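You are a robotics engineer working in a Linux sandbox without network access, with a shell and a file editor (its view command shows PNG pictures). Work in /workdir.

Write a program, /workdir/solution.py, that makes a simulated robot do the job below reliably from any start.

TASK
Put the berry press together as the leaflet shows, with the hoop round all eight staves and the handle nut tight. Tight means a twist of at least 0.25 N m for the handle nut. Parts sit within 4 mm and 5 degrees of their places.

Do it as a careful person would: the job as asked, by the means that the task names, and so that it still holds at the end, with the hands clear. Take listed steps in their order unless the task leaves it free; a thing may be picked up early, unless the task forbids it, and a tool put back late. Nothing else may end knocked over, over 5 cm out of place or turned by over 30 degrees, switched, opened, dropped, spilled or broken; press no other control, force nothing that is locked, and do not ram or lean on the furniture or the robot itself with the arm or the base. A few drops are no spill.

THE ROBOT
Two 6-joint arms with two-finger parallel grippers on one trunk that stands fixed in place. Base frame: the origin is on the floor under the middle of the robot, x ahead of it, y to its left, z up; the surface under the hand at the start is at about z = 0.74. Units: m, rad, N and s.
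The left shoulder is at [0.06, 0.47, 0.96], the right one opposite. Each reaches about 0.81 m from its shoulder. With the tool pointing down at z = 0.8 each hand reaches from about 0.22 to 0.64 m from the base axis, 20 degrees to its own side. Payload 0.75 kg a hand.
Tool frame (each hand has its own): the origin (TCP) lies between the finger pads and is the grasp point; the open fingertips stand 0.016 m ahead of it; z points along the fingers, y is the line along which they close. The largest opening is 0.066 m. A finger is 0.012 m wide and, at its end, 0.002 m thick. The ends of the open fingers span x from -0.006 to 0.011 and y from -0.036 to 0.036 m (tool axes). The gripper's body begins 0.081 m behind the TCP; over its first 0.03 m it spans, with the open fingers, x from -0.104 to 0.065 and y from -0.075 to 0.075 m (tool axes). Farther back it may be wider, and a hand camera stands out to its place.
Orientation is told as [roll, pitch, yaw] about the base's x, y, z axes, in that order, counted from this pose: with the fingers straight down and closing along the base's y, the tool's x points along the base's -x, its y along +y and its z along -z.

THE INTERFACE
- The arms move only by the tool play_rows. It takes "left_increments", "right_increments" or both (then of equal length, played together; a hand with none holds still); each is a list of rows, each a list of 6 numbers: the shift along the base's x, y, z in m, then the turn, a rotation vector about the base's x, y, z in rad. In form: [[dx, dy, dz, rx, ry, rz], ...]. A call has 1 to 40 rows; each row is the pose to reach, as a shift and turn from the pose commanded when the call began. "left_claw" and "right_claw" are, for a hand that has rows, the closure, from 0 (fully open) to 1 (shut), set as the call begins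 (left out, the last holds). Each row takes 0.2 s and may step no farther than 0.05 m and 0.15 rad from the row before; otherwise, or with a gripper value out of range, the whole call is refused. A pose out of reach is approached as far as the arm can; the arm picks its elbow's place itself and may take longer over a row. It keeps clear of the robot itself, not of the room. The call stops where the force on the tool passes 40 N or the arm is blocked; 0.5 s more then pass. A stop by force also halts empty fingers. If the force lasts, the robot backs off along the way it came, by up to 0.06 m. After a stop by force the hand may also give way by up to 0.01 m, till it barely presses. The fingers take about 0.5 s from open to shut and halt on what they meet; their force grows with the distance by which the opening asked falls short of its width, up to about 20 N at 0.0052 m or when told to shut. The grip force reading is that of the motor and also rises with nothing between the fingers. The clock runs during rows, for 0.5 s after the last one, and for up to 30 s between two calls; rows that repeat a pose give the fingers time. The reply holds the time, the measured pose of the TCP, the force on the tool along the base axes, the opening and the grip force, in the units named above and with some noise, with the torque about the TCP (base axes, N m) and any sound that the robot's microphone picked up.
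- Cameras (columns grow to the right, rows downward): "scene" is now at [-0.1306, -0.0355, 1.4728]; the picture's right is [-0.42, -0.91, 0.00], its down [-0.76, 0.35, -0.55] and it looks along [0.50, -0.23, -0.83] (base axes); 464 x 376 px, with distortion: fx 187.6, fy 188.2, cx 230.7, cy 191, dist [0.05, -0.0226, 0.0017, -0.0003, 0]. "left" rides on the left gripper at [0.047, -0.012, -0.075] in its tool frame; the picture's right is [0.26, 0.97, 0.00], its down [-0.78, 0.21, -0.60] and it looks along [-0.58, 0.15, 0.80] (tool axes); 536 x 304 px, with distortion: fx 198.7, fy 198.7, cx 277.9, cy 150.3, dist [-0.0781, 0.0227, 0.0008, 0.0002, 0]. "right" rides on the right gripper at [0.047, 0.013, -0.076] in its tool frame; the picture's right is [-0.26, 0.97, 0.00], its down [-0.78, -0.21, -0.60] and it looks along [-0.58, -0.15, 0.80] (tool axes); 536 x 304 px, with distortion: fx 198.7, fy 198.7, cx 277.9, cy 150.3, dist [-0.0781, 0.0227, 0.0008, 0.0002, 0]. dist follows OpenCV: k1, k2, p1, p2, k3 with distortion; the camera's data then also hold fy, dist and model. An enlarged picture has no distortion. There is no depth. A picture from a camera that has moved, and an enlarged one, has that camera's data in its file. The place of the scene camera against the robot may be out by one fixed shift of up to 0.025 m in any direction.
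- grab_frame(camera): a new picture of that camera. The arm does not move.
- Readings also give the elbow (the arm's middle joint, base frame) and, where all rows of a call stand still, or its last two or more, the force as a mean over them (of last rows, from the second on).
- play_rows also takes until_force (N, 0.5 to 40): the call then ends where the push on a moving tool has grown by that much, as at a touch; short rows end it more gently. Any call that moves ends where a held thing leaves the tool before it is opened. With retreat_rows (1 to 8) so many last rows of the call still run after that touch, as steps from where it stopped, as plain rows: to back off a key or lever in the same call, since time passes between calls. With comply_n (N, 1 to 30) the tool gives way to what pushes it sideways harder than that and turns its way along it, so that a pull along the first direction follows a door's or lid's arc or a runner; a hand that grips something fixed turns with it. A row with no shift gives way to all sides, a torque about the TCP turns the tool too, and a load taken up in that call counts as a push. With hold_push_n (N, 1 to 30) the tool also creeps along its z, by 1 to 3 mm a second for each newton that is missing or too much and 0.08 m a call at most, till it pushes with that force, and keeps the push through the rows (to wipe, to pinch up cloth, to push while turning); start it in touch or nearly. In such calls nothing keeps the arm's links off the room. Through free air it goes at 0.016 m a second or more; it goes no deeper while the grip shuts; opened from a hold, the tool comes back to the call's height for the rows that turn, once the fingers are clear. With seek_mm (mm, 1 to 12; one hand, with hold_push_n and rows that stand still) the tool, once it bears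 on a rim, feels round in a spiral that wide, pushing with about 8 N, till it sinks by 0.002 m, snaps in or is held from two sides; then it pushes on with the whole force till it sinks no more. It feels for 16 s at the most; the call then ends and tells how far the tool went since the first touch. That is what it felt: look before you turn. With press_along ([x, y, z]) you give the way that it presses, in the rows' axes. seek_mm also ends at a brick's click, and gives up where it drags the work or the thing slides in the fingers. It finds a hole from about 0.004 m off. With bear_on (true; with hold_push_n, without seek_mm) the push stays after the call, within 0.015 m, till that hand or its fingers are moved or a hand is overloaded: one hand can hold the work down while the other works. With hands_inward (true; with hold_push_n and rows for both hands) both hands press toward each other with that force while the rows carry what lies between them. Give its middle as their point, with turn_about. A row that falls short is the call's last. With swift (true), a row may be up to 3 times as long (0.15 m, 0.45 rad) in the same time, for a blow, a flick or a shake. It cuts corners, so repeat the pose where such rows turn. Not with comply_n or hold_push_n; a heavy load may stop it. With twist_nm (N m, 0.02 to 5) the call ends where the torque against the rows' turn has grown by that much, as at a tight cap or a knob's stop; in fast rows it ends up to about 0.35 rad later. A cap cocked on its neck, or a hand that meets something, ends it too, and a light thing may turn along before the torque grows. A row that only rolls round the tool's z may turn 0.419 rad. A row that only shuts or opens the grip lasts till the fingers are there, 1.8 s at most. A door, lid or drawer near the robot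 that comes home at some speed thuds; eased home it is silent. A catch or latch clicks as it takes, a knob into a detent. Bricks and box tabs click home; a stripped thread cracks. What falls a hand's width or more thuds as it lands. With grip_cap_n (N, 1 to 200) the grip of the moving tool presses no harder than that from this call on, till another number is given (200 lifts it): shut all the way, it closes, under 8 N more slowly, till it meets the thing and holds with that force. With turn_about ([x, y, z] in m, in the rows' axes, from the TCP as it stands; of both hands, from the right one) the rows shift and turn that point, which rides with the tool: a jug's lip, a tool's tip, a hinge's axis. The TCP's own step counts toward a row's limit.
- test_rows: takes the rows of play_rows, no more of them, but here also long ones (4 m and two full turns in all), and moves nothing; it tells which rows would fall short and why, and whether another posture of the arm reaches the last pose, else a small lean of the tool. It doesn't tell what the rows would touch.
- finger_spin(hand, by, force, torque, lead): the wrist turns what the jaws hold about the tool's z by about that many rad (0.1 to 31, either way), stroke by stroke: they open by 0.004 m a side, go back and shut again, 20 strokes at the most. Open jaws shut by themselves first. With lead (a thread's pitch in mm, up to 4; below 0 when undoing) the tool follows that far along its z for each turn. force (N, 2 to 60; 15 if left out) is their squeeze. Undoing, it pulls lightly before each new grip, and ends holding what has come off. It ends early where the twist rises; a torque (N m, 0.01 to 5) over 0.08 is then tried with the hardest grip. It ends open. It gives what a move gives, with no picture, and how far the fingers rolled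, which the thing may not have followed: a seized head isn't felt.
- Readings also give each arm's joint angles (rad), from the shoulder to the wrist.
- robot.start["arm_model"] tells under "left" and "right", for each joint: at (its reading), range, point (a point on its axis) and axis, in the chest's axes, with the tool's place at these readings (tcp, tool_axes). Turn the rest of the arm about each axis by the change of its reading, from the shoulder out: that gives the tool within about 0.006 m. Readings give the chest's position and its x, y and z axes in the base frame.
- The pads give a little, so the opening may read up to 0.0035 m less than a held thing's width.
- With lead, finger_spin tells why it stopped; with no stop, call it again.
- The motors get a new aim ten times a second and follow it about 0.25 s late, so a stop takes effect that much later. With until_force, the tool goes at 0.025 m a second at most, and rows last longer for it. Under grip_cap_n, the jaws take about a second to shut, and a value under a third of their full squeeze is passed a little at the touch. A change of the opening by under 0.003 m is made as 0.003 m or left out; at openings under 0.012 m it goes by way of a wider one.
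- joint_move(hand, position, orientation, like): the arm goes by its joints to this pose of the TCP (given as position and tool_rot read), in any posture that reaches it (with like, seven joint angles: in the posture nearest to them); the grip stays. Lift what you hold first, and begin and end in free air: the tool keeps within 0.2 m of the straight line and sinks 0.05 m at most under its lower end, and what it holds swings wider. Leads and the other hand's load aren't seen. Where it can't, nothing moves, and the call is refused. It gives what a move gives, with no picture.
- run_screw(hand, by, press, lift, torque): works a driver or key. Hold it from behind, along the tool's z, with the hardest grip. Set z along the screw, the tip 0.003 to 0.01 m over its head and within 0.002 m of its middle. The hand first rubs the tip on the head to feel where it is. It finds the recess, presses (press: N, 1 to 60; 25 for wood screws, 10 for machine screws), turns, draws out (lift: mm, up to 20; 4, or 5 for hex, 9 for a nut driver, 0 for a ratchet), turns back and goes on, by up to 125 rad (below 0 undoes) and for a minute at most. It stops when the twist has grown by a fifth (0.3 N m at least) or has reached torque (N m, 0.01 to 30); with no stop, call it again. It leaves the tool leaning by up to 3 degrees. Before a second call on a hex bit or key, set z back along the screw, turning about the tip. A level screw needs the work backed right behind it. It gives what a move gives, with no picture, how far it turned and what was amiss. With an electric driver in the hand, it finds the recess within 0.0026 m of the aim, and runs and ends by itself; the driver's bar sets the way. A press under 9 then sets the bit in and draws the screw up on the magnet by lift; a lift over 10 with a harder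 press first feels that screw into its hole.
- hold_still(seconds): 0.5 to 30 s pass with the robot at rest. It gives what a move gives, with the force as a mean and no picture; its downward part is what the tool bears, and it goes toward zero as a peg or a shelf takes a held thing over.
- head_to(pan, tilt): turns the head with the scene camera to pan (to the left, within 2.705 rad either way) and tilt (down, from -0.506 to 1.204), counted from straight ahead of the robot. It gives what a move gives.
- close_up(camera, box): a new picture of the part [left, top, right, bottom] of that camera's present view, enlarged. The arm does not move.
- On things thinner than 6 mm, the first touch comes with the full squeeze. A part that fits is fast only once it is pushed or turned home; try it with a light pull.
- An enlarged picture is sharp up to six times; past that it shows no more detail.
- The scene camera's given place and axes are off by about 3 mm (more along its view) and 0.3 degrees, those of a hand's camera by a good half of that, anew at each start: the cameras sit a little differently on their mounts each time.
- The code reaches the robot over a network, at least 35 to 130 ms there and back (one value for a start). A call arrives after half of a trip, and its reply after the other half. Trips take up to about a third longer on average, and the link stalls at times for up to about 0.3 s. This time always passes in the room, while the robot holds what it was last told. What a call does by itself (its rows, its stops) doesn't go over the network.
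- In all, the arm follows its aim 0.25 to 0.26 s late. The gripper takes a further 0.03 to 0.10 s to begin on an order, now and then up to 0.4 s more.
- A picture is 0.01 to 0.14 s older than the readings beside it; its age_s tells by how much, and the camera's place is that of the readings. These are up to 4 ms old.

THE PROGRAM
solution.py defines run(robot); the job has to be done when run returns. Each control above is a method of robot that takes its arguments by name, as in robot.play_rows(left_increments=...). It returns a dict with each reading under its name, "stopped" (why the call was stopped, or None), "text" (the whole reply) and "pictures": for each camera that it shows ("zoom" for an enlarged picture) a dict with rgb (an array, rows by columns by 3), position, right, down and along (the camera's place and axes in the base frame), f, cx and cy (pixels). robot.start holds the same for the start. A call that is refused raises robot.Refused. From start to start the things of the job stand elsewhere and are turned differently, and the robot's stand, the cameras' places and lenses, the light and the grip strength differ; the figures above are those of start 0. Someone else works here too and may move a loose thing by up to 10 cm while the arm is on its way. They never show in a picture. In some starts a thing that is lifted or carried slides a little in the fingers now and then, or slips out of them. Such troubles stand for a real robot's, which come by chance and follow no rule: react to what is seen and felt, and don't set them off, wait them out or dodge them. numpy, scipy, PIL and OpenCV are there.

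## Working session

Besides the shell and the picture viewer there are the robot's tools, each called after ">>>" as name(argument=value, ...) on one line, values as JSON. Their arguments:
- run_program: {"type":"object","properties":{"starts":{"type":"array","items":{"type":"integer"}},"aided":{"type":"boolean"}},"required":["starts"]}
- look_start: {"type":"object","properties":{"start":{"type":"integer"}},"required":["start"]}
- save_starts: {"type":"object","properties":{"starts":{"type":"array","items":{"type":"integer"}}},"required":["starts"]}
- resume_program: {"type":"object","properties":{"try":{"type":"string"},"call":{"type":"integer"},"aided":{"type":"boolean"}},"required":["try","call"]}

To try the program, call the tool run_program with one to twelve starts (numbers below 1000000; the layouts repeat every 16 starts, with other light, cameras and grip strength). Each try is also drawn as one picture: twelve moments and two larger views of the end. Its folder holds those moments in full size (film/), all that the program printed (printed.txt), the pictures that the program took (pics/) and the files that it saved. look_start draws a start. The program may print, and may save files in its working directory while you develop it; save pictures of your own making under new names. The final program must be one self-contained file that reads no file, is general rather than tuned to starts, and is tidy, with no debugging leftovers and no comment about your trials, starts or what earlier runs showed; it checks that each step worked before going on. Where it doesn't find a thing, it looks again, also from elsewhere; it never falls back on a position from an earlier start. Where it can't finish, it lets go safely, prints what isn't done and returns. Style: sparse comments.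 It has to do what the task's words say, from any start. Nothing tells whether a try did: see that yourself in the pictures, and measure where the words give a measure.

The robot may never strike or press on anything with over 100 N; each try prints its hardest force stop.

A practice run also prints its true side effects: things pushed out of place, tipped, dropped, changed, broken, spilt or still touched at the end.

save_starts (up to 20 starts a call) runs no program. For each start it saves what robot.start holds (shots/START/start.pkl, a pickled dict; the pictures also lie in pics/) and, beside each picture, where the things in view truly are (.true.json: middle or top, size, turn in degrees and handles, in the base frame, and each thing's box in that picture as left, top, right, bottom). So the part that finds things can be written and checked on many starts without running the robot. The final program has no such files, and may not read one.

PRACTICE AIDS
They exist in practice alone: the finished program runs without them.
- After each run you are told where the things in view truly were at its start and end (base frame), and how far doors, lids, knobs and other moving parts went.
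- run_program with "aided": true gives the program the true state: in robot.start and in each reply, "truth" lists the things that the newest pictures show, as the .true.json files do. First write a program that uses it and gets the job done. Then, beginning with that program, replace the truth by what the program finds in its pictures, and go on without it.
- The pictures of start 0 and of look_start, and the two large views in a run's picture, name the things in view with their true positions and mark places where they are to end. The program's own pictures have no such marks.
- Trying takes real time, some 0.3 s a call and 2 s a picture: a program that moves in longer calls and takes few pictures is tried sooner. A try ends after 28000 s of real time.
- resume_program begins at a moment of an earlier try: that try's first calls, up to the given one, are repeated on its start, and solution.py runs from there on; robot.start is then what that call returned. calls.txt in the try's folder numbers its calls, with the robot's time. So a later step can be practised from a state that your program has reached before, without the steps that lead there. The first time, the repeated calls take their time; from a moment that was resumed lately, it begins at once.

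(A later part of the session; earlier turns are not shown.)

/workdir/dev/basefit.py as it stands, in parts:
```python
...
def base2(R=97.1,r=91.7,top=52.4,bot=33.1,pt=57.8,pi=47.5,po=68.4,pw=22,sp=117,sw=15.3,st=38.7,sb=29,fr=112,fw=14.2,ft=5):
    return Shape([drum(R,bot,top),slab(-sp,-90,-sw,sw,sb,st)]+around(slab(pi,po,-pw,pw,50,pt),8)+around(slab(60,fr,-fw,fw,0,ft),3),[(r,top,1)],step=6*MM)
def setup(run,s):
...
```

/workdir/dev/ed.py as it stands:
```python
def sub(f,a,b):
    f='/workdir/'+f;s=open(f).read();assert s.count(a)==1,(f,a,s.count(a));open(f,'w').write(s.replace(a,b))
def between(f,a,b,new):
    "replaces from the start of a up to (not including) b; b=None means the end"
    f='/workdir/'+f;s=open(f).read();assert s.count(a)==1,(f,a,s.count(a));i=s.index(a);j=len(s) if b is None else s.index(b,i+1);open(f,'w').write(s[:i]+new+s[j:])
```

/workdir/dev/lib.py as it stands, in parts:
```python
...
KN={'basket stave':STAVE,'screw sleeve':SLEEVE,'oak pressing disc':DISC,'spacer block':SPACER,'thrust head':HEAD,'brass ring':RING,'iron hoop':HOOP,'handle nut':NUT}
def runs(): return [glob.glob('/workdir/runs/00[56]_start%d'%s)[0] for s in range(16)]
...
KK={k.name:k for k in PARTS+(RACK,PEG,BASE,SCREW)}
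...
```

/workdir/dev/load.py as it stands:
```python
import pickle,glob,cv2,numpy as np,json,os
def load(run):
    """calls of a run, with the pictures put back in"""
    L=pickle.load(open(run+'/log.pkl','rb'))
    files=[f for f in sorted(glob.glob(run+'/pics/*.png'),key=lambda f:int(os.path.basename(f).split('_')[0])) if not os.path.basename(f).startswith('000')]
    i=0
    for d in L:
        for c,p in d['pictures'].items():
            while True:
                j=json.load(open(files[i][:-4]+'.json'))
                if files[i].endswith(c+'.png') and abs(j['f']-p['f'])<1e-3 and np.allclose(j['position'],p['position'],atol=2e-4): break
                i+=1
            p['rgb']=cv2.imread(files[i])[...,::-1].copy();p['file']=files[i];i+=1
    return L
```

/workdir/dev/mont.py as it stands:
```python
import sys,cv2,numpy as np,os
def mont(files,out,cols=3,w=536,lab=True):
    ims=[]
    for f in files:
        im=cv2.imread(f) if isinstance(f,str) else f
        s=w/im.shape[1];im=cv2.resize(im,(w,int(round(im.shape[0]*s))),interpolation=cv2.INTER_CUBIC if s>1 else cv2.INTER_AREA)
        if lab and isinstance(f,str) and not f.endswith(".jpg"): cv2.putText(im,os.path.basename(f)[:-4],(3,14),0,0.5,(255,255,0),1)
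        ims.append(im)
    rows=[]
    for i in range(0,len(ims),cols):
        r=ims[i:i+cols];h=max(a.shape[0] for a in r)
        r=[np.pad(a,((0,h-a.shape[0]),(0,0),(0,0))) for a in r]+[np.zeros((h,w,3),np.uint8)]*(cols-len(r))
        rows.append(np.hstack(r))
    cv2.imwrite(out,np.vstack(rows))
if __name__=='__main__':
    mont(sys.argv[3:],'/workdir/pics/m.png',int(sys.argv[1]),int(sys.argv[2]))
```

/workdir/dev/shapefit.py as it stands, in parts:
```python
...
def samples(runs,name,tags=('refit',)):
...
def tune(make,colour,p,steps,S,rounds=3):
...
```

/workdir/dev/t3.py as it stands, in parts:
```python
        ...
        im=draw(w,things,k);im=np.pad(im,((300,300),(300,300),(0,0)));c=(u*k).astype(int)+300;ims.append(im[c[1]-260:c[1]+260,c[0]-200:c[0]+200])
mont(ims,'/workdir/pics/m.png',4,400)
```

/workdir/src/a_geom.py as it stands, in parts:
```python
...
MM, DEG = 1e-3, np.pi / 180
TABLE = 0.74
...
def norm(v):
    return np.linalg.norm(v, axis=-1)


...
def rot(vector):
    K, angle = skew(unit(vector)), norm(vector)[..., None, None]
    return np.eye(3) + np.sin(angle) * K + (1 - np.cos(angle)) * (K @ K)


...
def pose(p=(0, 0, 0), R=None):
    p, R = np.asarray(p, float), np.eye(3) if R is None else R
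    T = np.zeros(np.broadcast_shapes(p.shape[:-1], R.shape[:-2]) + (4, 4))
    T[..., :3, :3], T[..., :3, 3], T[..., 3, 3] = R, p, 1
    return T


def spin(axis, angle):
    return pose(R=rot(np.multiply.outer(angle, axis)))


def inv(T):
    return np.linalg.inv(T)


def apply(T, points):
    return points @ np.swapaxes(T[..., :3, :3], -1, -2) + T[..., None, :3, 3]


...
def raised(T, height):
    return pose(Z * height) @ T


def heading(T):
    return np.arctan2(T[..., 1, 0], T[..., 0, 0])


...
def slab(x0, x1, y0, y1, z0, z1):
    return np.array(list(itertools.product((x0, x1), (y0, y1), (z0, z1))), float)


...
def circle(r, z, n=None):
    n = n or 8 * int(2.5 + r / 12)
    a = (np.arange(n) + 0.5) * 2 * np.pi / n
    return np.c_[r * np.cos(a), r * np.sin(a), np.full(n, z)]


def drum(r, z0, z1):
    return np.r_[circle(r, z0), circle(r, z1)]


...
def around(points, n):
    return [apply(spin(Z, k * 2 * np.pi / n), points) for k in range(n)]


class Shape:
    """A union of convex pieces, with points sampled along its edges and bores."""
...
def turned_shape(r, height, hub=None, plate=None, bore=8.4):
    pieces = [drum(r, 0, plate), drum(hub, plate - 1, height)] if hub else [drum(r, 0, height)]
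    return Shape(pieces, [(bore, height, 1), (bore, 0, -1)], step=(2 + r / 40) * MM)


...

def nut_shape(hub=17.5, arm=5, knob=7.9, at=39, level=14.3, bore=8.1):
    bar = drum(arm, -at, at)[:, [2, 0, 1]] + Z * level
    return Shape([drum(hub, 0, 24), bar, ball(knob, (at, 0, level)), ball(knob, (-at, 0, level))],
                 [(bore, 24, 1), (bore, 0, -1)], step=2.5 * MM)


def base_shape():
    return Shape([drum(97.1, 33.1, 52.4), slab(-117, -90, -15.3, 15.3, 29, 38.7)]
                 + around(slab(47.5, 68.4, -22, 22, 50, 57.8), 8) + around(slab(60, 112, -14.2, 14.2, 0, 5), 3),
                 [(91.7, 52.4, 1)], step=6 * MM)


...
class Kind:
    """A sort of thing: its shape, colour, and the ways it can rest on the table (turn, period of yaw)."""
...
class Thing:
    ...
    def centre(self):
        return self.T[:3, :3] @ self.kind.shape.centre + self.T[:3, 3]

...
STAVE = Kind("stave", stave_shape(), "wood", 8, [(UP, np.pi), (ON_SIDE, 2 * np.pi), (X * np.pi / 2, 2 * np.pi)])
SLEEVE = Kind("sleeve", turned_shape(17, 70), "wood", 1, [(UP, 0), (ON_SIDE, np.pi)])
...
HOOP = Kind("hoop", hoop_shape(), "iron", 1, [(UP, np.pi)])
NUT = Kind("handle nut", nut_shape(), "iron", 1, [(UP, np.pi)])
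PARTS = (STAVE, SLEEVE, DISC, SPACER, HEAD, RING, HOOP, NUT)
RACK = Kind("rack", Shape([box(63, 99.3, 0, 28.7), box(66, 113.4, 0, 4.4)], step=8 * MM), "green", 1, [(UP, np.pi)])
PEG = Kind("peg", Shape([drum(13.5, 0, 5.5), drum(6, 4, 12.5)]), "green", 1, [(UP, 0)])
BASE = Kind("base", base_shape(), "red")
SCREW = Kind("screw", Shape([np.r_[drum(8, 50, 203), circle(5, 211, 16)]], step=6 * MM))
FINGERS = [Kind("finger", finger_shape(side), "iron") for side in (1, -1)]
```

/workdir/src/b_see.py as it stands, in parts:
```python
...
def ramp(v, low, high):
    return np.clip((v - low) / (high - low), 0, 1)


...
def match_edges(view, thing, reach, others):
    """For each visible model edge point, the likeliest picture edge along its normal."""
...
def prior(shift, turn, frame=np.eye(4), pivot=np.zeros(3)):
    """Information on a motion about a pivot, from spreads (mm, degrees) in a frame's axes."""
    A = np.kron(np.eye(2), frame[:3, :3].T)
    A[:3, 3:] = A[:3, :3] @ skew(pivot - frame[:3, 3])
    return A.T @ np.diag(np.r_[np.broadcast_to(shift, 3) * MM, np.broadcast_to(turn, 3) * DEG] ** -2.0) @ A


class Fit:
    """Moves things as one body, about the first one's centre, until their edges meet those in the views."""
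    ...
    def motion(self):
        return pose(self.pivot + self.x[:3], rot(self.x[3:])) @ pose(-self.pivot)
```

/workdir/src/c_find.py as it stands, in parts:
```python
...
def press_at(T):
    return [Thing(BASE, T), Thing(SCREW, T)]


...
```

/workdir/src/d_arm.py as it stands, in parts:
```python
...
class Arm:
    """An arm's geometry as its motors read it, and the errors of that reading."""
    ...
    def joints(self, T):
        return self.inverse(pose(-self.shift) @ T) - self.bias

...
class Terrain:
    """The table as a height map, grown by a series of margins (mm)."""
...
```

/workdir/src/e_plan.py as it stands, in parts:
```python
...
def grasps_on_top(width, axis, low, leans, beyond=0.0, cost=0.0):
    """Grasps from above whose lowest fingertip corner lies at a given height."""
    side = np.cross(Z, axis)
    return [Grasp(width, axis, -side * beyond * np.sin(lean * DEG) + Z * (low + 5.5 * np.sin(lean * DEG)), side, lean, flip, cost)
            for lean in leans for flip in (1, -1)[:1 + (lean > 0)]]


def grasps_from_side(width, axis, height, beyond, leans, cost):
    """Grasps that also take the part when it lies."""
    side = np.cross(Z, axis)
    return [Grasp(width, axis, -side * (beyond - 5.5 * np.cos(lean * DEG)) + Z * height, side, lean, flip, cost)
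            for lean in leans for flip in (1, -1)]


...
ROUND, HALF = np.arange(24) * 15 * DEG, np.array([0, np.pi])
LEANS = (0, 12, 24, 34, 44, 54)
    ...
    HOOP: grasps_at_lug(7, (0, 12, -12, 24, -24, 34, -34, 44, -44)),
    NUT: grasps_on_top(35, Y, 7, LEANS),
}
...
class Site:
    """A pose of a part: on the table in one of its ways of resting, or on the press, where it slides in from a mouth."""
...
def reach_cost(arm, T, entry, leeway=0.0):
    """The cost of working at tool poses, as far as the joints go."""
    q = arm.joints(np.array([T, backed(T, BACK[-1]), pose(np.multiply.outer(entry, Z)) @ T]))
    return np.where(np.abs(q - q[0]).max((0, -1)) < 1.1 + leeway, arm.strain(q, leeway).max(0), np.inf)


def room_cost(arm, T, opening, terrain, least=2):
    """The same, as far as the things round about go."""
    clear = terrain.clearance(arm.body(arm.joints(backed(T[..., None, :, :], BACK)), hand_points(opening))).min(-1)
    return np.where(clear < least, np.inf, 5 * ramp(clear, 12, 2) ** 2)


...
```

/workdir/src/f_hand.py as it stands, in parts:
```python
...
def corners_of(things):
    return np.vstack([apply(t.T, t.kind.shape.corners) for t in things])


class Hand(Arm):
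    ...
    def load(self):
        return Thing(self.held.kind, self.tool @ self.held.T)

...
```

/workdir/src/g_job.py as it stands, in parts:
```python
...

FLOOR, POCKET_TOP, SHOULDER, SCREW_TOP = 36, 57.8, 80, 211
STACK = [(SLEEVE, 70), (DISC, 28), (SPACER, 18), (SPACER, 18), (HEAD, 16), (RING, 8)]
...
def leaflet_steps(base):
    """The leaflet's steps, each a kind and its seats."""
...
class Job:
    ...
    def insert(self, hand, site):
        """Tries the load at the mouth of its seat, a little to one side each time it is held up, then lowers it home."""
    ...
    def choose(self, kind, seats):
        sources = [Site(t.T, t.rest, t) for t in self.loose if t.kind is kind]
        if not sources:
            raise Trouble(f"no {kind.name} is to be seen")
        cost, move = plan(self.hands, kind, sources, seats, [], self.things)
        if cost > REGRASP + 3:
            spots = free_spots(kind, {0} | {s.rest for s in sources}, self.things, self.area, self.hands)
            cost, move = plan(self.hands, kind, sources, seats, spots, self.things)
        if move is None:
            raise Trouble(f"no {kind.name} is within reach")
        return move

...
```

```bash
cd /workdir && export OMP_NUM_THREADS=1 OPENBLAS_NUM_THREADS=1 && cat > dev/basefit2.py <<'EOF'
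from basefit import *
def go(a):
    W,B,true,oth=setup(*a)
    p=dict(R=97.1,r=91.7,top=50.7,bot=31.4,pt=56.1,pi=47.5,po=68.4,pw=22,sp=117,sw=15.3,st=37,sb=27.3,fr=112,fw=14.2,ft=4)
    def q(p):
        k=Thing(Kind('b',base2(**p),'red'),B);t=[]
        for w in W:
            m=match_edges(w,k,1*MM,true+oth+[Thing(SCREW,B)]);t.append((ramp(m[3],.05,.3)*np.exp(-.5*(m[2]/(.4*MM))**2)).mean())
        return np.mean(t)
    for r in range(4):
        k=Kind('b',base2(**p),'red')
        for it in range(3):
            f=Fit(W,true,prior([3,3,.01],[.01,.01,1]),(2,1.3,.8),others=press_at(B)+oth);true=[Thing(t.kind,f.motion@t.T) for t in true]
            for w in W:
                f=Fit([w],[Thing(k,B)]+true,prior(4,1),(2,1.3,.8),others=oth);M=inv(f.motion);w.T=M@w.T;w.blockers=[Thing(b.kind,M@b.T) for b in w.blockers]
        best=q(p)
        for key in p:
            for sg in(1,-1):
                moved=False
                while True:
                    n=dict(p);n[key]+=sg*.6/(1+r*.5);v=q(n)
                    if v<=best+3e-4: break
                    best,p,moved=v,n,True
                if moved: break
    return round(best,3),{k:round(v,1) for k,v in p.items()}
for r in Pool(2).map(go,[('013_start5',5),('013_start7',7),('012_start3',3),('013_start14',14)]): print(r)
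EOF
time python3 dev/basefit2.py
```

```text
(np.float64(0.555), {'R': 97.7, 'r': 91.1, 'top': 50.3, 'bot': 32.3, 'pt': 55.9, 'pi': 46.9, 'po': 69.0, 'pw': 22.4, 'sp': 116.7, 'sw': 14.6, 'st': 37.3, 'sb': 27.3, 'fr': 112.3, 'fw': 13.9, 'ft': 3.1})
(np.float64(0.578), {'R': 97.7, 'r': 91.1, 'top': 50.3, 'bot': 32.2, 'pt': 56.1, 'pi': 46.9, 'po': 69.0, 'pw': 22.3, 'sp': 116.8, 'sw': 14.9, 'st': 35.0, 'sb': 26.3, 'fr': 112, 'fw': 14.4, 'ft': 2.7})
(np.float64(0.642), {'R': 97.1, 'r': 91.5, 'top': 50.3, 'bot': 32.0, 'pt': 56.2, 'pi': 47.1, 'po': 68.7, 'pw': 22.3, 'sp': 116.4, 'sw': 15.9, 'st': 37.4, 'sb': 27.3, 'fr': 110.8, 'fw': 13.2, 'ft': 4.7})
(np.float64(0.615), {'R': 97.5, 'r': 91.4, 'top': 50.4, 'bot': 32.4, 'pt': 56.3, 'pi': 47.3, 'po': 68.9, 'pw': 22.3, 'sp': 116.6, 'sw': 15.3, 'st': 38.0, 'sb': 27.3, 'fr': 112, 'fw': 14.2, 'ft': 4})
real	1m35.954s
user	3m9.703s
sys	0m0.155s
```

```bash
cd /workdir && export OMP_NUM_THREADS=1 OPENBLAS_NUM_THREADS=1 && cat > /tmp/p.py <<'EOF'
import sys; sys.path.insert(0,'/workdir/dev')
from ed import *
between('src/a_geom.py','def base_shape','def finger_shape','''def base_shape():
    return Shape([drum(97.5, 32.2, 50.3), slab(-116.7, -90, -15.2, 15.2, 27.3, 37.3)]
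                 + around(slab(47, 69, -22.3, 22.3, 48, 56), 8) + around(slab(60, 112, -14, 14, 0, 3.5), 3),
                 [(91.3, 50.3, 1)], step=6 * MM)


''')
EOF
python3 /tmp/p.py; cat > dev/t4.py <<'EOF'
from shapefit import *
from multiprocessing import Pool
cv2.setNumThreads(1)
def go(n):
    if n=='hoop':
        S=samples(['015_start5'],'hoop',('refit','load'))+samples(['014_start5'],'hoop')
        tune(hoop_shape,'iron',dict(inner=62,outer=68,lug=6,reach=96,low=1,high=15),dict(inner=.4,outer=.4,lug=.4,reach=.5,low=.6,high=.6),S)
    if n=='nut':
        S=samples(['016_start5','017_start5'],'handle nut',('refit','load'))
        tune(nut_shape,'iron',dict(hub=17.5,arm=5,knob=7.9,at=39,level=14.3,bore=8.1),dict(hub=.3,arm=.3,knob=.3,at=.4,level=.5,bore=.3),S)
    if n=='disc':
        S=samples(['015_start5'],'pressing disc',('refit','load'))
        tune(lambda **k:turned_shape(height=28,**k),'wood',dict(r=48,hub=22,plate=11.5,bore=8.4),dict(r=.3,hub=.3,plate=.5,bore=.3),S)
    if n=='head':
        S=samples(['015_start5'],'thrust head',('refit','load'))
        tune(lambda **k:turned_shape(height=16,**k),'red',dict(r=28,hub=18,plate=8.5,bore=8.4),dict(r=.3,hub=.3,plate=.5,bore=.3),S)
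    if n=='ring':
        S=samples(['015_start5'],'brass ring',('refit','load'))
        tune(lambda **k:turned_shape(**k),'brass',dict(r=16,height=8,bore=8.4),dict(r=.3,height=.3,bore=.3),S)
    if n=='spacer':
        S=samples(['015_start5'],'spacer',('refit','load'))
        tune(lambda **k:turned_shape(**k),'walnut',dict(r=27,height=18,bore=8.4),dict(r=.3,height=.3,bore=.3),S)
    print(n,len(S),flush=True)
for n in 'hoop nut disc head ring spacer'.split(): go(n)
EOF
time python3 dev/t4.py | awk 'NR%4==3||NR%4==0' | sed 's/np.float64//g'
```

```text
0.671 {'inner': 61.6, 'outer': 68, 'lug': 5.6, 'reach': 95.25, 'low': 1, 'high': 15.6}
hoop 14
0.719 {'hub': 18.2, 'arm': 5, 'knob': 7.9, 'at': 39.4, 'level': 14.3, 'bore': 8.4}
nut 10
0.728 {'r': 48.15, 'hub': 22.3, 'plate': 11.5, 'bore': 8.5}
disc 5
0.804 {'r': 28, 'hub': 18, 'plate': 9.0, 'bore': 8.55}
head 5
0.724 {'r': 15.55, 'height': 7.15, 'bore': 8.4}
ring 5
0.833 {'r': 26.65, 'height': 15.6, 'bore': 8.55}
spacer 14
real	0m23.649s
user	0m23.437s
sys	0m0.137s
```

```bash
cd /workdir && export OMP_NUM_THREADS=1 OPENBLAS_NUM_THREADS=1 && cat > /tmp/p.py <<'EOF'
import sys; sys.path.insert(0,'/workdir/dev')
from ed import *
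sub('src/a_geom.py','hub=17.5, arm=5, knob=7.9, at=39, level=14.3, bore=8.1','hub=18, arm=5, knob=7.9, at=39.2, level=14.3, bore=8.4')
sub('src/a_geom.py','np.r_[drum(8, 50, 203), circle(5, 211, 16)]','np.r_[drum(8, 50, 202), circle(5, 210, 16)]')
sub('src/g_job.py','36, 57.8, 80, 211','36, 56, 80, 210')
sub('src/e_plan.py','grasps_on_top(35, Y, 7, LEANS)','grasps_on_top(34, Y, 7, LEANS)')
EOF
python3 /tmp/p.py; cat > dev/t_plan.py <<'EOF'
from lib import *
from multiprocessing import Pool
cv2.setNumThreads(1)
def world(s):
    B,lf,F=pickle.load(open('/workdir/dev/world%d.pkl'%s,'rb'))
    things=[Thing(KK[n],T,r) for n,T,r in F]
    fixed=press_at(B)+[Thing(Kind('leaflet',Shape([lf/MM],step=.05)),pose(Z*TABLE))]+[t for t in things if t.kind in(RACK,PEG)]
    return B,fixed,[t for t in things if t.kind in PARTS]
def desc(m):
    z=lambda T:np.degrees(np.arccos(min(1,-T[2,2])))
    return '%s w%.0f %.0f>%.0f'%(m.arm.name[0],m.grasp.width*1e3,z(m.source.T@m.turn_in@m.grasp.T),z(m.target.T@m.turn_out@m.grasp.T))
def one(s):
    B,fixed,loose=world(s);job=Job.__new__(Job);job.hands=[Arm('left'),Arm('right')];job.press,job.fixed,job.placed,job.loose=fixed[:2],fixed[2:],[],loose
    job.area=corners_of(loose+fixed[:1])[:,:2];out='start %d B %s\n'%(s,B[:2,3]);t0=time.time();nm=0
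    for kind,seats in leaflet_steps(B):
        line=''
        if kind is NUT: seats=[Site(seats[0].T@spin(Z,y*15*DEG),entry=seats[0].entry) for y in range(12)]
        while seats:
            try: m=job.choose(kind,seats)
            except Trouble as e:
                out+='  FAIL %s %s\n'%(e,[(t.centre[:2].round(2),t.rest) for t in loose if t.kind is kind]);job.placed+=[Thing(kind,x.T) for x in seats[:1 if kind is NUT else 9]];break
            nm+=1;loose.remove(m.source.thing);k=m.source.thing.kind
            if m.cost>LIM: out+='  %s %.1f %s from %s rest %d to %s\n'%(k.name,m.cost,desc(m),m.source.thing.centre[:2],m.source.rest,m.target.T[:2,3])
            if m.target in seats:
                job.placed.append(Thing(kind,raised(m.target.T,-.015*(kind is HOOP))));seats.remove(m.target)
                if kind is NUT: break
            else: loose.append(Thing(k,m.target.T,m.target.rest))
    return out+'  moves %d time %.0f'%(nm,time.time()-t0)
LIM=float(__import__('os').environ.get('LIM',14))
if __name__=='__main__':
    for m in Pool(2).imap(one,[int(a) for a in sys.argv[1:]] or range(16)): print(m,flush=True)
EOF
sed -i 's/^        return move$/        move.cost = cost\n        return move/' src/g_job.py; time python3 dev/t_plan.py
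```

```text
start 0 B [ 0.48 -0.32]
  FAIL no stave is within reach [(array([0.45, 0.15]), 1)]
  moves 17 time 5
start 1 B [ 0.43 -0.16]
  FAIL no handle nut is within reach [(array([ 0.29, -0.26]), 0)]
  moves 15 time 3
start 2 B [ 0.45 -0.14]
  FAIL no spacer is within reach [(array([ 0.56, -0.06]), 0)]
  moves 18 time 4
start 3 B [ 0.43 -0.35]
  FAIL no thrust head is to be seen []
  moves 17 time 4
start 4 B [ 0.5  -0.01]
  stave 15.7 l w6 0>0 from [0.41 0.41] rest 0 to [0.32 0.02]
  stave 18.3 l w33 54>54 from [0.67 0.03] rest 0 to [ 0.32 -0.1 ]
  FAIL no stave is within reach [(array([0.76, 0.15]), 0)]
  moves 19 time 6
start 5 B [ 0.42 -0.25]
  moves 18 time 4
start 6 B [ 0.42 -0.14]
  FAIL no stave is within reach [(array([ 0.24, -0.14]), 1)]
  moves 15 time 3
start 7 B [ 0.44 -0.19]
  moves 18 time 3
start 8 B [ 0.45 -0.13]
  FAIL no stave is within reach [(array([ 0.64, -0.03]), 0), (array([0.71, 0.07]), 0)]
  spacer 15.4 l w54 34>34 from [0.63 0.07] rest 0 to [0.35 0.05]
  moves 16 time 3
start 9 B [ 0.5  -0.18]
  FAIL no stave is within reach [(array([ 0.67, -0.04]), 0), (array([ 0.61, -0.12]), 0), (array([0.66, 0.07]), 0)]
  FAIL no spacer is within reach [(array([ 0.67, -0.17]), 0)]
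  moves 12 time 3
start 10 B [ 0.46 -0.21]
  FAIL no stave is within reach [(array([0.64, 0.13]), 2)]
  FAIL no spacer is within reach [(array([0.64, 0.06]), 0)]
  moves 15 time 4
start 11 B [ 0.5  -0.03]
  stave 16.3 l w37 14>76 from [0.53 0.48] rest 1 to [ 0.35 -0.07]
  FAIL no stave is to be seen []
  FAIL no handle nut is within reach [(array([ 0.61, -0.12]), 0)]
  moves 15 time 3
start 12 B [ 0.5  -0.16]
  FAIL no stave is within reach [(array([ 0.66, -0.16]), 0), (array([ 0.59, -0.04]), 0), (array([0.44, 0.2 ]), 0), (array([0.31, 0.09]), 0), (array([0.69, 0.22]), 0)]
  moves 16 time 3
start 13 B [ 0.49 -0.32]
  FAIL no handle nut is within reach [(array([ 0.33, -0.31]), 0)]
  moves 16 time 3
start 14 B [ 0.45 -0.13]
  moves 18 time 4
start 15 B [ 0.49 -0.32]
  FAIL no stave is within reach [(array([0.71, 0.06]), 0)]
  moves 17 time 4
real	0m29.567s
user	0m52.536s
sys	0m4.709s
```

```bash
cd /workdir && export OMP_NUM_THREADS=1 && cat > dev/t_map.py <<'EOF'
from t_plan import *
ims=[]
for s in [int(a) for a in sys.argv[1:]]:
    B,fixed,loose=world(s);k=560;im=np.full((int(.75*k),int(1.4*k),3),255,np.uint8)
    px=lambda P:np.rint(np.c_[(.58-P[:,1])*k,(.9-P[:,0])*k]).astype(np.int32)
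    for x in np.arange(.2,.9,.1): cv2.polylines(im,[px(np.array([[x,-1],[x,1]]))],0,(225,225,225));cv2.putText(im,'%.1f'%x,tuple(px(np.array([[x,.58]]))[0]),0,.35,(0,0,0))
    for y in np.arange(-.8,.6,.2): cv2.polylines(im,[px(np.array([[0,y],[1,y]]))],0,(225,225,225));cv2.putText(im,'%.1f'%y,tuple(px(np.array([[.16,y]]))[0]),0,.35,(0,0,0))
    for y in(.47,-.47):
        for r in(.58,.72): cv2.circle(im,tuple(px(np.array([[.06,y]]))[0]),int(r*k),(255,200,200),1)
    col={'wood':(60,160,230),'walnut':(30,70,130),'red':(40,40,220),'brass':(0,200,220),'iron':(60,60,60),'green':(90,140,80),None:(190,190,190)}
    for t in sorted(fixed+loose,key=lambda t:t.kind.name!='leaflet'):
        for p in t.kind.shape.pieces: cv2.fillConvexPoly(im,cv2.convexHull(px(apply(t.T,p))),(200,0,200) if t.kind is STAVE and t.rest else col[t.kind.colour])
    cv2.putText(im,str(s),(30,30),0,.9,(0,0,0),2);ims.append(im)
ims+=[ims[0]*0+255]*(len(ims)%2)
cv2.imwrite('/workdir/pics/m.png',np.vstack([np.hstack(ims[i:i+2]) for i in range(0,len(ims),2)]))
EOF
cd dev && python3 t_map.py 0 2 4 6 8 9 10 12
```

```text
(no output)
```

View /workdir/pics/m.png

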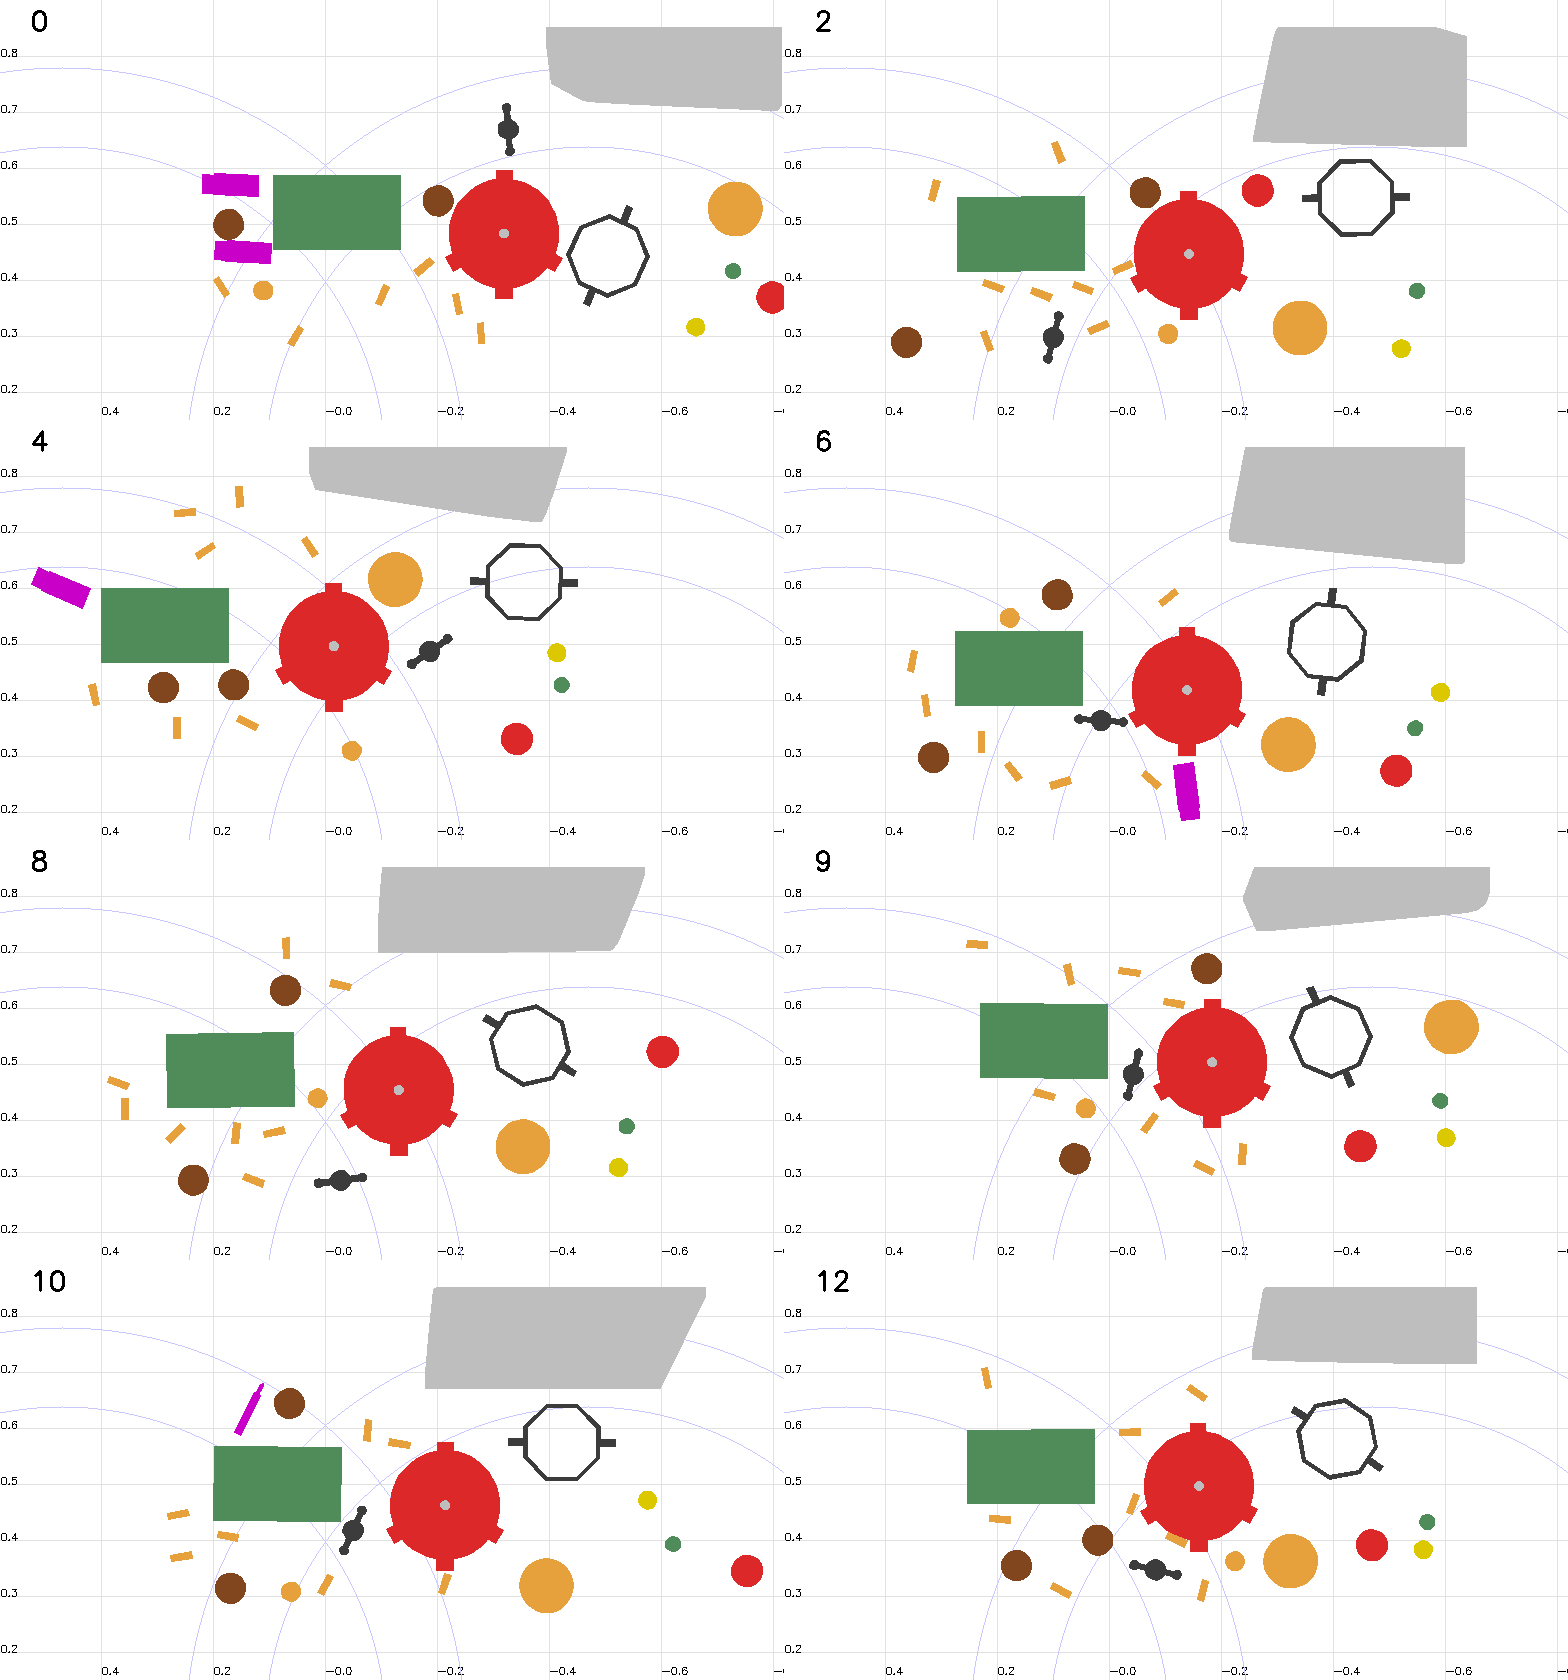

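```bash
cd /workdir && python3 - <<'EOF'
import pickle,glob,re,collections
d=pickle.load(open('shots/5/start.pkl','rb'))
m=d['arm_model']['right']
print(m.keys() if isinstance(m,dict) else type(m))
for j in (m['joints'] if 'joints' in m else m): print(j)
c=collections.Counter()
for f in glob.glob('runs/*/log.txt'):
    for l in open(f):
        if ' ! ' in l: c[re.sub(r'[0-9.]+','N',l.split('!',1)[1])[:170]]+=1
for k,v in c.most_common(12): print(v,k.strip())
EOF
```

```text
dict_keys(['at', 'range', 'point', 'axis', 'slides', 'tcp', 'tool_axes'])
at
range
point
axis
slides
tcp
tool_axes
95 play_rows stopped in row N (right hand): the force on the tool changed by as much as was asked; the commanded pose now lies on the row's line, as far along as the tool g
49 play_rows stopped in row N (left hand): the force on the tool changed by as much as was asked; the commanded pose now lies on the row's line, as far along as the tool go
18 play_rows left hand out of reach, approached as far as the arm can: row N (row N: the arm would meet the robot's body; short by N m and N rad)
6 play_rows left hand out of reach, approached as far as the arm can: row N (row N: the arm is stretched; short by N m and N rad)
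2 play_rows stopped in row N (right hand): the torque grew by the amount asked; the commanded pose is now the measured one
1 play_rows stopped in row N (right hand): the held thing left the tool; the commanded pose is now the measured one
1 play_rows stopped in row N (right hand): the force on the tool passed its limit at N N (the readings are from after the stop); the commanded pose is now the measured one
1 play_rows right hand out of reach, approached as far as the arm can: row N (row N: joint N at its end (N is at the shoulder); short by N m and N rad)
```

```bash
cd /workdir && python3 - <<'EOF'
import pickle
d=pickle.load(open('shots/5/start.pkl','rb'))
for a in ('right','left'): print(d['arm_model'][a]['range'], d['arm_model'][a]['at'])
print(d['right_joint angles'], d['right_position'], d['right_tool_rot'])
EOF
grep -h -B1 -A1 "is stretched" runs/*/log.txt | cut -c1-220 | head -8
```

```text
[[-3.05433, 3.05433], [-1.81514, 1.22173], [0.0, 0.0], [0.03491, 3.10669], [-3.05433, 3.05433], [-1.8326, 2.19911], [-3.05433, 3.05433]] [0.87371, 0.11938, 0.0, 1.27968, 0.00122, 1.76331, 0.86813]
[[-3.05433, 3.05433], [-1.81514, 1.22173], [0.0, 0.0], [0.03491, 3.10669], [-3.05433, 3.05433], [-1.8326, 2.19911], [-3.05433, 3.05433]] [1.05139, 0.28955, 0.0, 1.04441, 0.00122, 1.83085, 1.04685]
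[0.874, 0.119, 0.0, 1.279, 0.002, 1.763, 0.867] [0.3079, -0.1738, 1.1024] [-0.016, 0.014, 0.005]
 153.4 #81   load sup 0.97 seen 128 [ 2.5 -0.4 -0.9] [ 0.1  0.3 -0.6] truth [-4.4 -1.2  1.8]
 156.8 #82    ! play_rows left hand out of reach, approached as far as the arm can: row 12 (row 12: the arm is stretched; short by 0.01 m and 0.035 rad)
 156.8 #82      play l 16  err [  2.2  26.6 -30.2] [-0.2  6.1  9. ] dq [  19.5  -15.4   74.1  -30.7   90.6 -136.7] F [-2.8  9.6 -0.3] gap 32.1 
--
 160.0 #87      play l 1  err [  1.1   0.  -12.6] [ 0.8  0.1 -0.1] dq [  1.4 -41.  122.1  16.9 -49.2 -47.6] F [  5.3 -12.7  -2.9] gap 32.1 
 160.8 #88    ! play_rows left hand out of reach, approached as far as the arm can: row 1 (row 1: the arm is stretched; short by 0.011 m and 0.017 rad)
 160.8 #88      play l 1  err [  1.1   0.4 -12.2] [ 0.9 -0.  -0.2] dq [  1.5 -58.8 157.2  22.8 -64.  -58.6] F [  5.5 -13.6  -2.4] gap 32.1 
 161.6 #89      play l 1  err [-0.6  2.5  6.9] [-0.  -0.2  0.1] dq [ -0.6 -56.7  92.6  13.1 -25.5 -29.8] F [-0.6  2.8 -2.5] gap 32.1 
```

```bash
cd /workdir && export OMP_NUM_THREADS=1 OPENBLAS_NUM_THREADS=1 && cat > dev/t_pock.py <<'EOF'
from t_plan import *
L2=(0,6,12,18,24,30,36,44,52,60,68,76)
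G=grasps_on_top(6,X,84,L2,7)+grasps_on_top(33,Y,85,L2,0,.7)+grasps_from_side(37,Y,68,3.5,(30,40,50,62,76),1.5)+grasps_from_side(12,X,68,10,(20,30,40,50,62,76),1.5)
def one(s):
    B,fixed,loose=world(s);arms=[Arm('left'),Arm('right')];st=leaflet_steps(B);pl=[Thing(SLEEVE,st[0][1][0].T)];out='%2d %s'%(s,B[:2,3])
    for _,seats in st[1:3]:
        for site in seats:
            r=[]
            for oth in([],[Thing(STAVE,x.T) for x in seats if x is not site]):
                te=Terrain(fixed+pl+oth);best=(np.inf,'-')
                for arm in arms:
                    for g in G:
                        T=site.T@spin(Z,HALF)@g.T;c=reach_cost(arm,T,site.entry)+g.cost
                        if c.min()<best[0]:
                            c=c+room_cost(arm,T,g.loose,te);k=c.argmin();q=arm.joints(T[k])
                            best=min(best,(c[k],'%s%.0f/%.0f'%(arm.name[0],g.width*1e3,np.degrees(np.arccos(-g.T[2,2])))))
                r.append('%.1f %s'%best)
            if float(r[1].split()[0])>4: out+=' |%d: %s, %s'%(round(heading(inv(B)@site.T)/DEG),*r)
        pl+=[Thing(STAVE,x.T) for x in seats]
    return out
for m in Pool(2).imap(one,range(16)): print(m,flush=True)
EOF
cd dev; time python3 t_pock.py
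```

```text
 0 [ 0.48 -0.32]
 1 [ 0.43 -0.16]
 2 [ 0.45 -0.14]
 3 [ 0.43 -0.35]
 4 [ 0.5  -0.01] |0: 2.3 r6/68, 7.7 r6/44
 5 [ 0.42 -0.25]
 6 [ 0.42 -0.14]
 7 [ 0.44 -0.19]
 8 [ 0.45 -0.13] |45: 1.8 l6/44, 5.9 l6/44
 9 [ 0.5  -0.18] |45: 2.7 r6/36, 4.3 r6/24
10 [ 0.46 -0.21]
11 [ 0.5  -0.03] |0: 2.1 r6/52, 6.3 r6/44
12 [ 0.5  -0.16] |45: inf -, inf -
13 [ 0.49 -0.32]
14 [ 0.45 -0.13] |45: 2.0 l6/44, 6.0 l6/44
15 [ 0.49 -0.32]
real	0m15.520s
user	0m29.559s
sys	0m0.419s
```

```bash
cd /workdir && export OMP_NUM_THREADS=1 OPENBLAS_NUM_THREADS=1 && cat > dev/mkworld.py <<'EOF'
from lib import *
for s in range(16):
    B,lf,F=pickle.load(open('/workdir/dev/world%d.pkl'%s,'rb'));L=load(runs()[s]);tr={}
    for d in L:
        for t in d.get('truth',[]) if isinstance(d,dict) else []:
            if t['name'] in KN: tr[tuple(t['centre'])]=t
    th=[Thing(KK[n],T,r) for n,T,r in F];C=np.array(list(tr))
    sh=np.median([min((t.centre-c for c in C),key=norm) for t in th if t.kind in PARTS],0)*[1,1,0]
    F=[(n,pose(-sh)@T,r) for n,T,r in F];th=[Thing(KK[n],T,r) for n,T,r in F]
    for c,t in tr.items():
        if min(norm(x.centre-c) for x in th)>.012:
            k=KN[t['name']];r=int(t['tilt']>45);print('  adding',t)
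            F.append((k.name,pose([*c[:2],TABLE],rot(Z*t['yaw']*DEG))@k.rests[r][0],r))
    print(s,sh[:2]/MM,(B[:2,3]-sh[:2]).round(3),len(F),sum(n=='stave' for n,_,_ in F))
    pickle.dump((pose(-sh)@B,lf-sh,F),open('/workdir/dev/true%d.pkl'%s,'wb'))
EOF
cd dev; python3 mkworld.py; sed -i "s/world%d.pkl/true%d.pkl/" t_plan.py; python3 t_pock.py | grep '|'
```

```text
0 [ -9.25 -20.49] [ 0.49 -0.3 ] 18 8
1 [-17.65  -9.02] [ 0.44 -0.15] 18 8
2 [3.19 7.69] [ 0.44 -0.15] 18 8
  adding {'name': 'thrust head', 'centre': [0.278, -0.855, 0.748], 'size': [0.056, 0.056, 0.016], 'yaw': -178.0, 'tilt': 0, 'foot_top_z': [0.74, 0.756]}
3 [-9.07 -2.24] [ 0.44 -0.35] 18 8
4 [  3.62 -14.55] [ 0.49 -0.  ] 18 8
5 [-18.74  -3.49] [ 0.44 -0.25] 18 8
6 [-24.36  11.07] [ 0.44 -0.15] 18 8
7 [ 1.12 12.01] [ 0.44 -0.2 ] 18 8
8 [ 9.31 18.43] [ 0.45 -0.15] 18 8
9 [10.59 15.59] [ 0.49 -0.2 ] 18 8
10 [ 20.16 -14.02] [ 0.44 -0.2 ] 18 8
  adding {'name': 'basket stave', 'centre': [0.454, 0.423, 0.746], 'size': [0.012, 0.037, 0.1], 'yaw': -126.0, 'tilt': 90, 'foot_top_z': [0.74, 0.752]}
11 [ 7.91 16.62] [ 0.49 -0.05] 18 8
12 [  3.36 -10.6 ] [ 0.49 -0.15] 18 8
13 [ -2.75 -17.06] [ 0.49 -0.3 ] 18 8
14 [10.43 15.42] [ 0.44 -0.15] 18 8
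15 [ -7.49 -15.82] [ 0.49 -0.3 ] 18 8
 4 [ 0.49 -0.  ] |0: 2.4 r6/68, inf -
11 [ 0.49 -0.05] |0: 1.5 r6/44, 4.8 r6/36
12 [ 0.49 -0.15] |45: 3.8 l6/52, inf -
```

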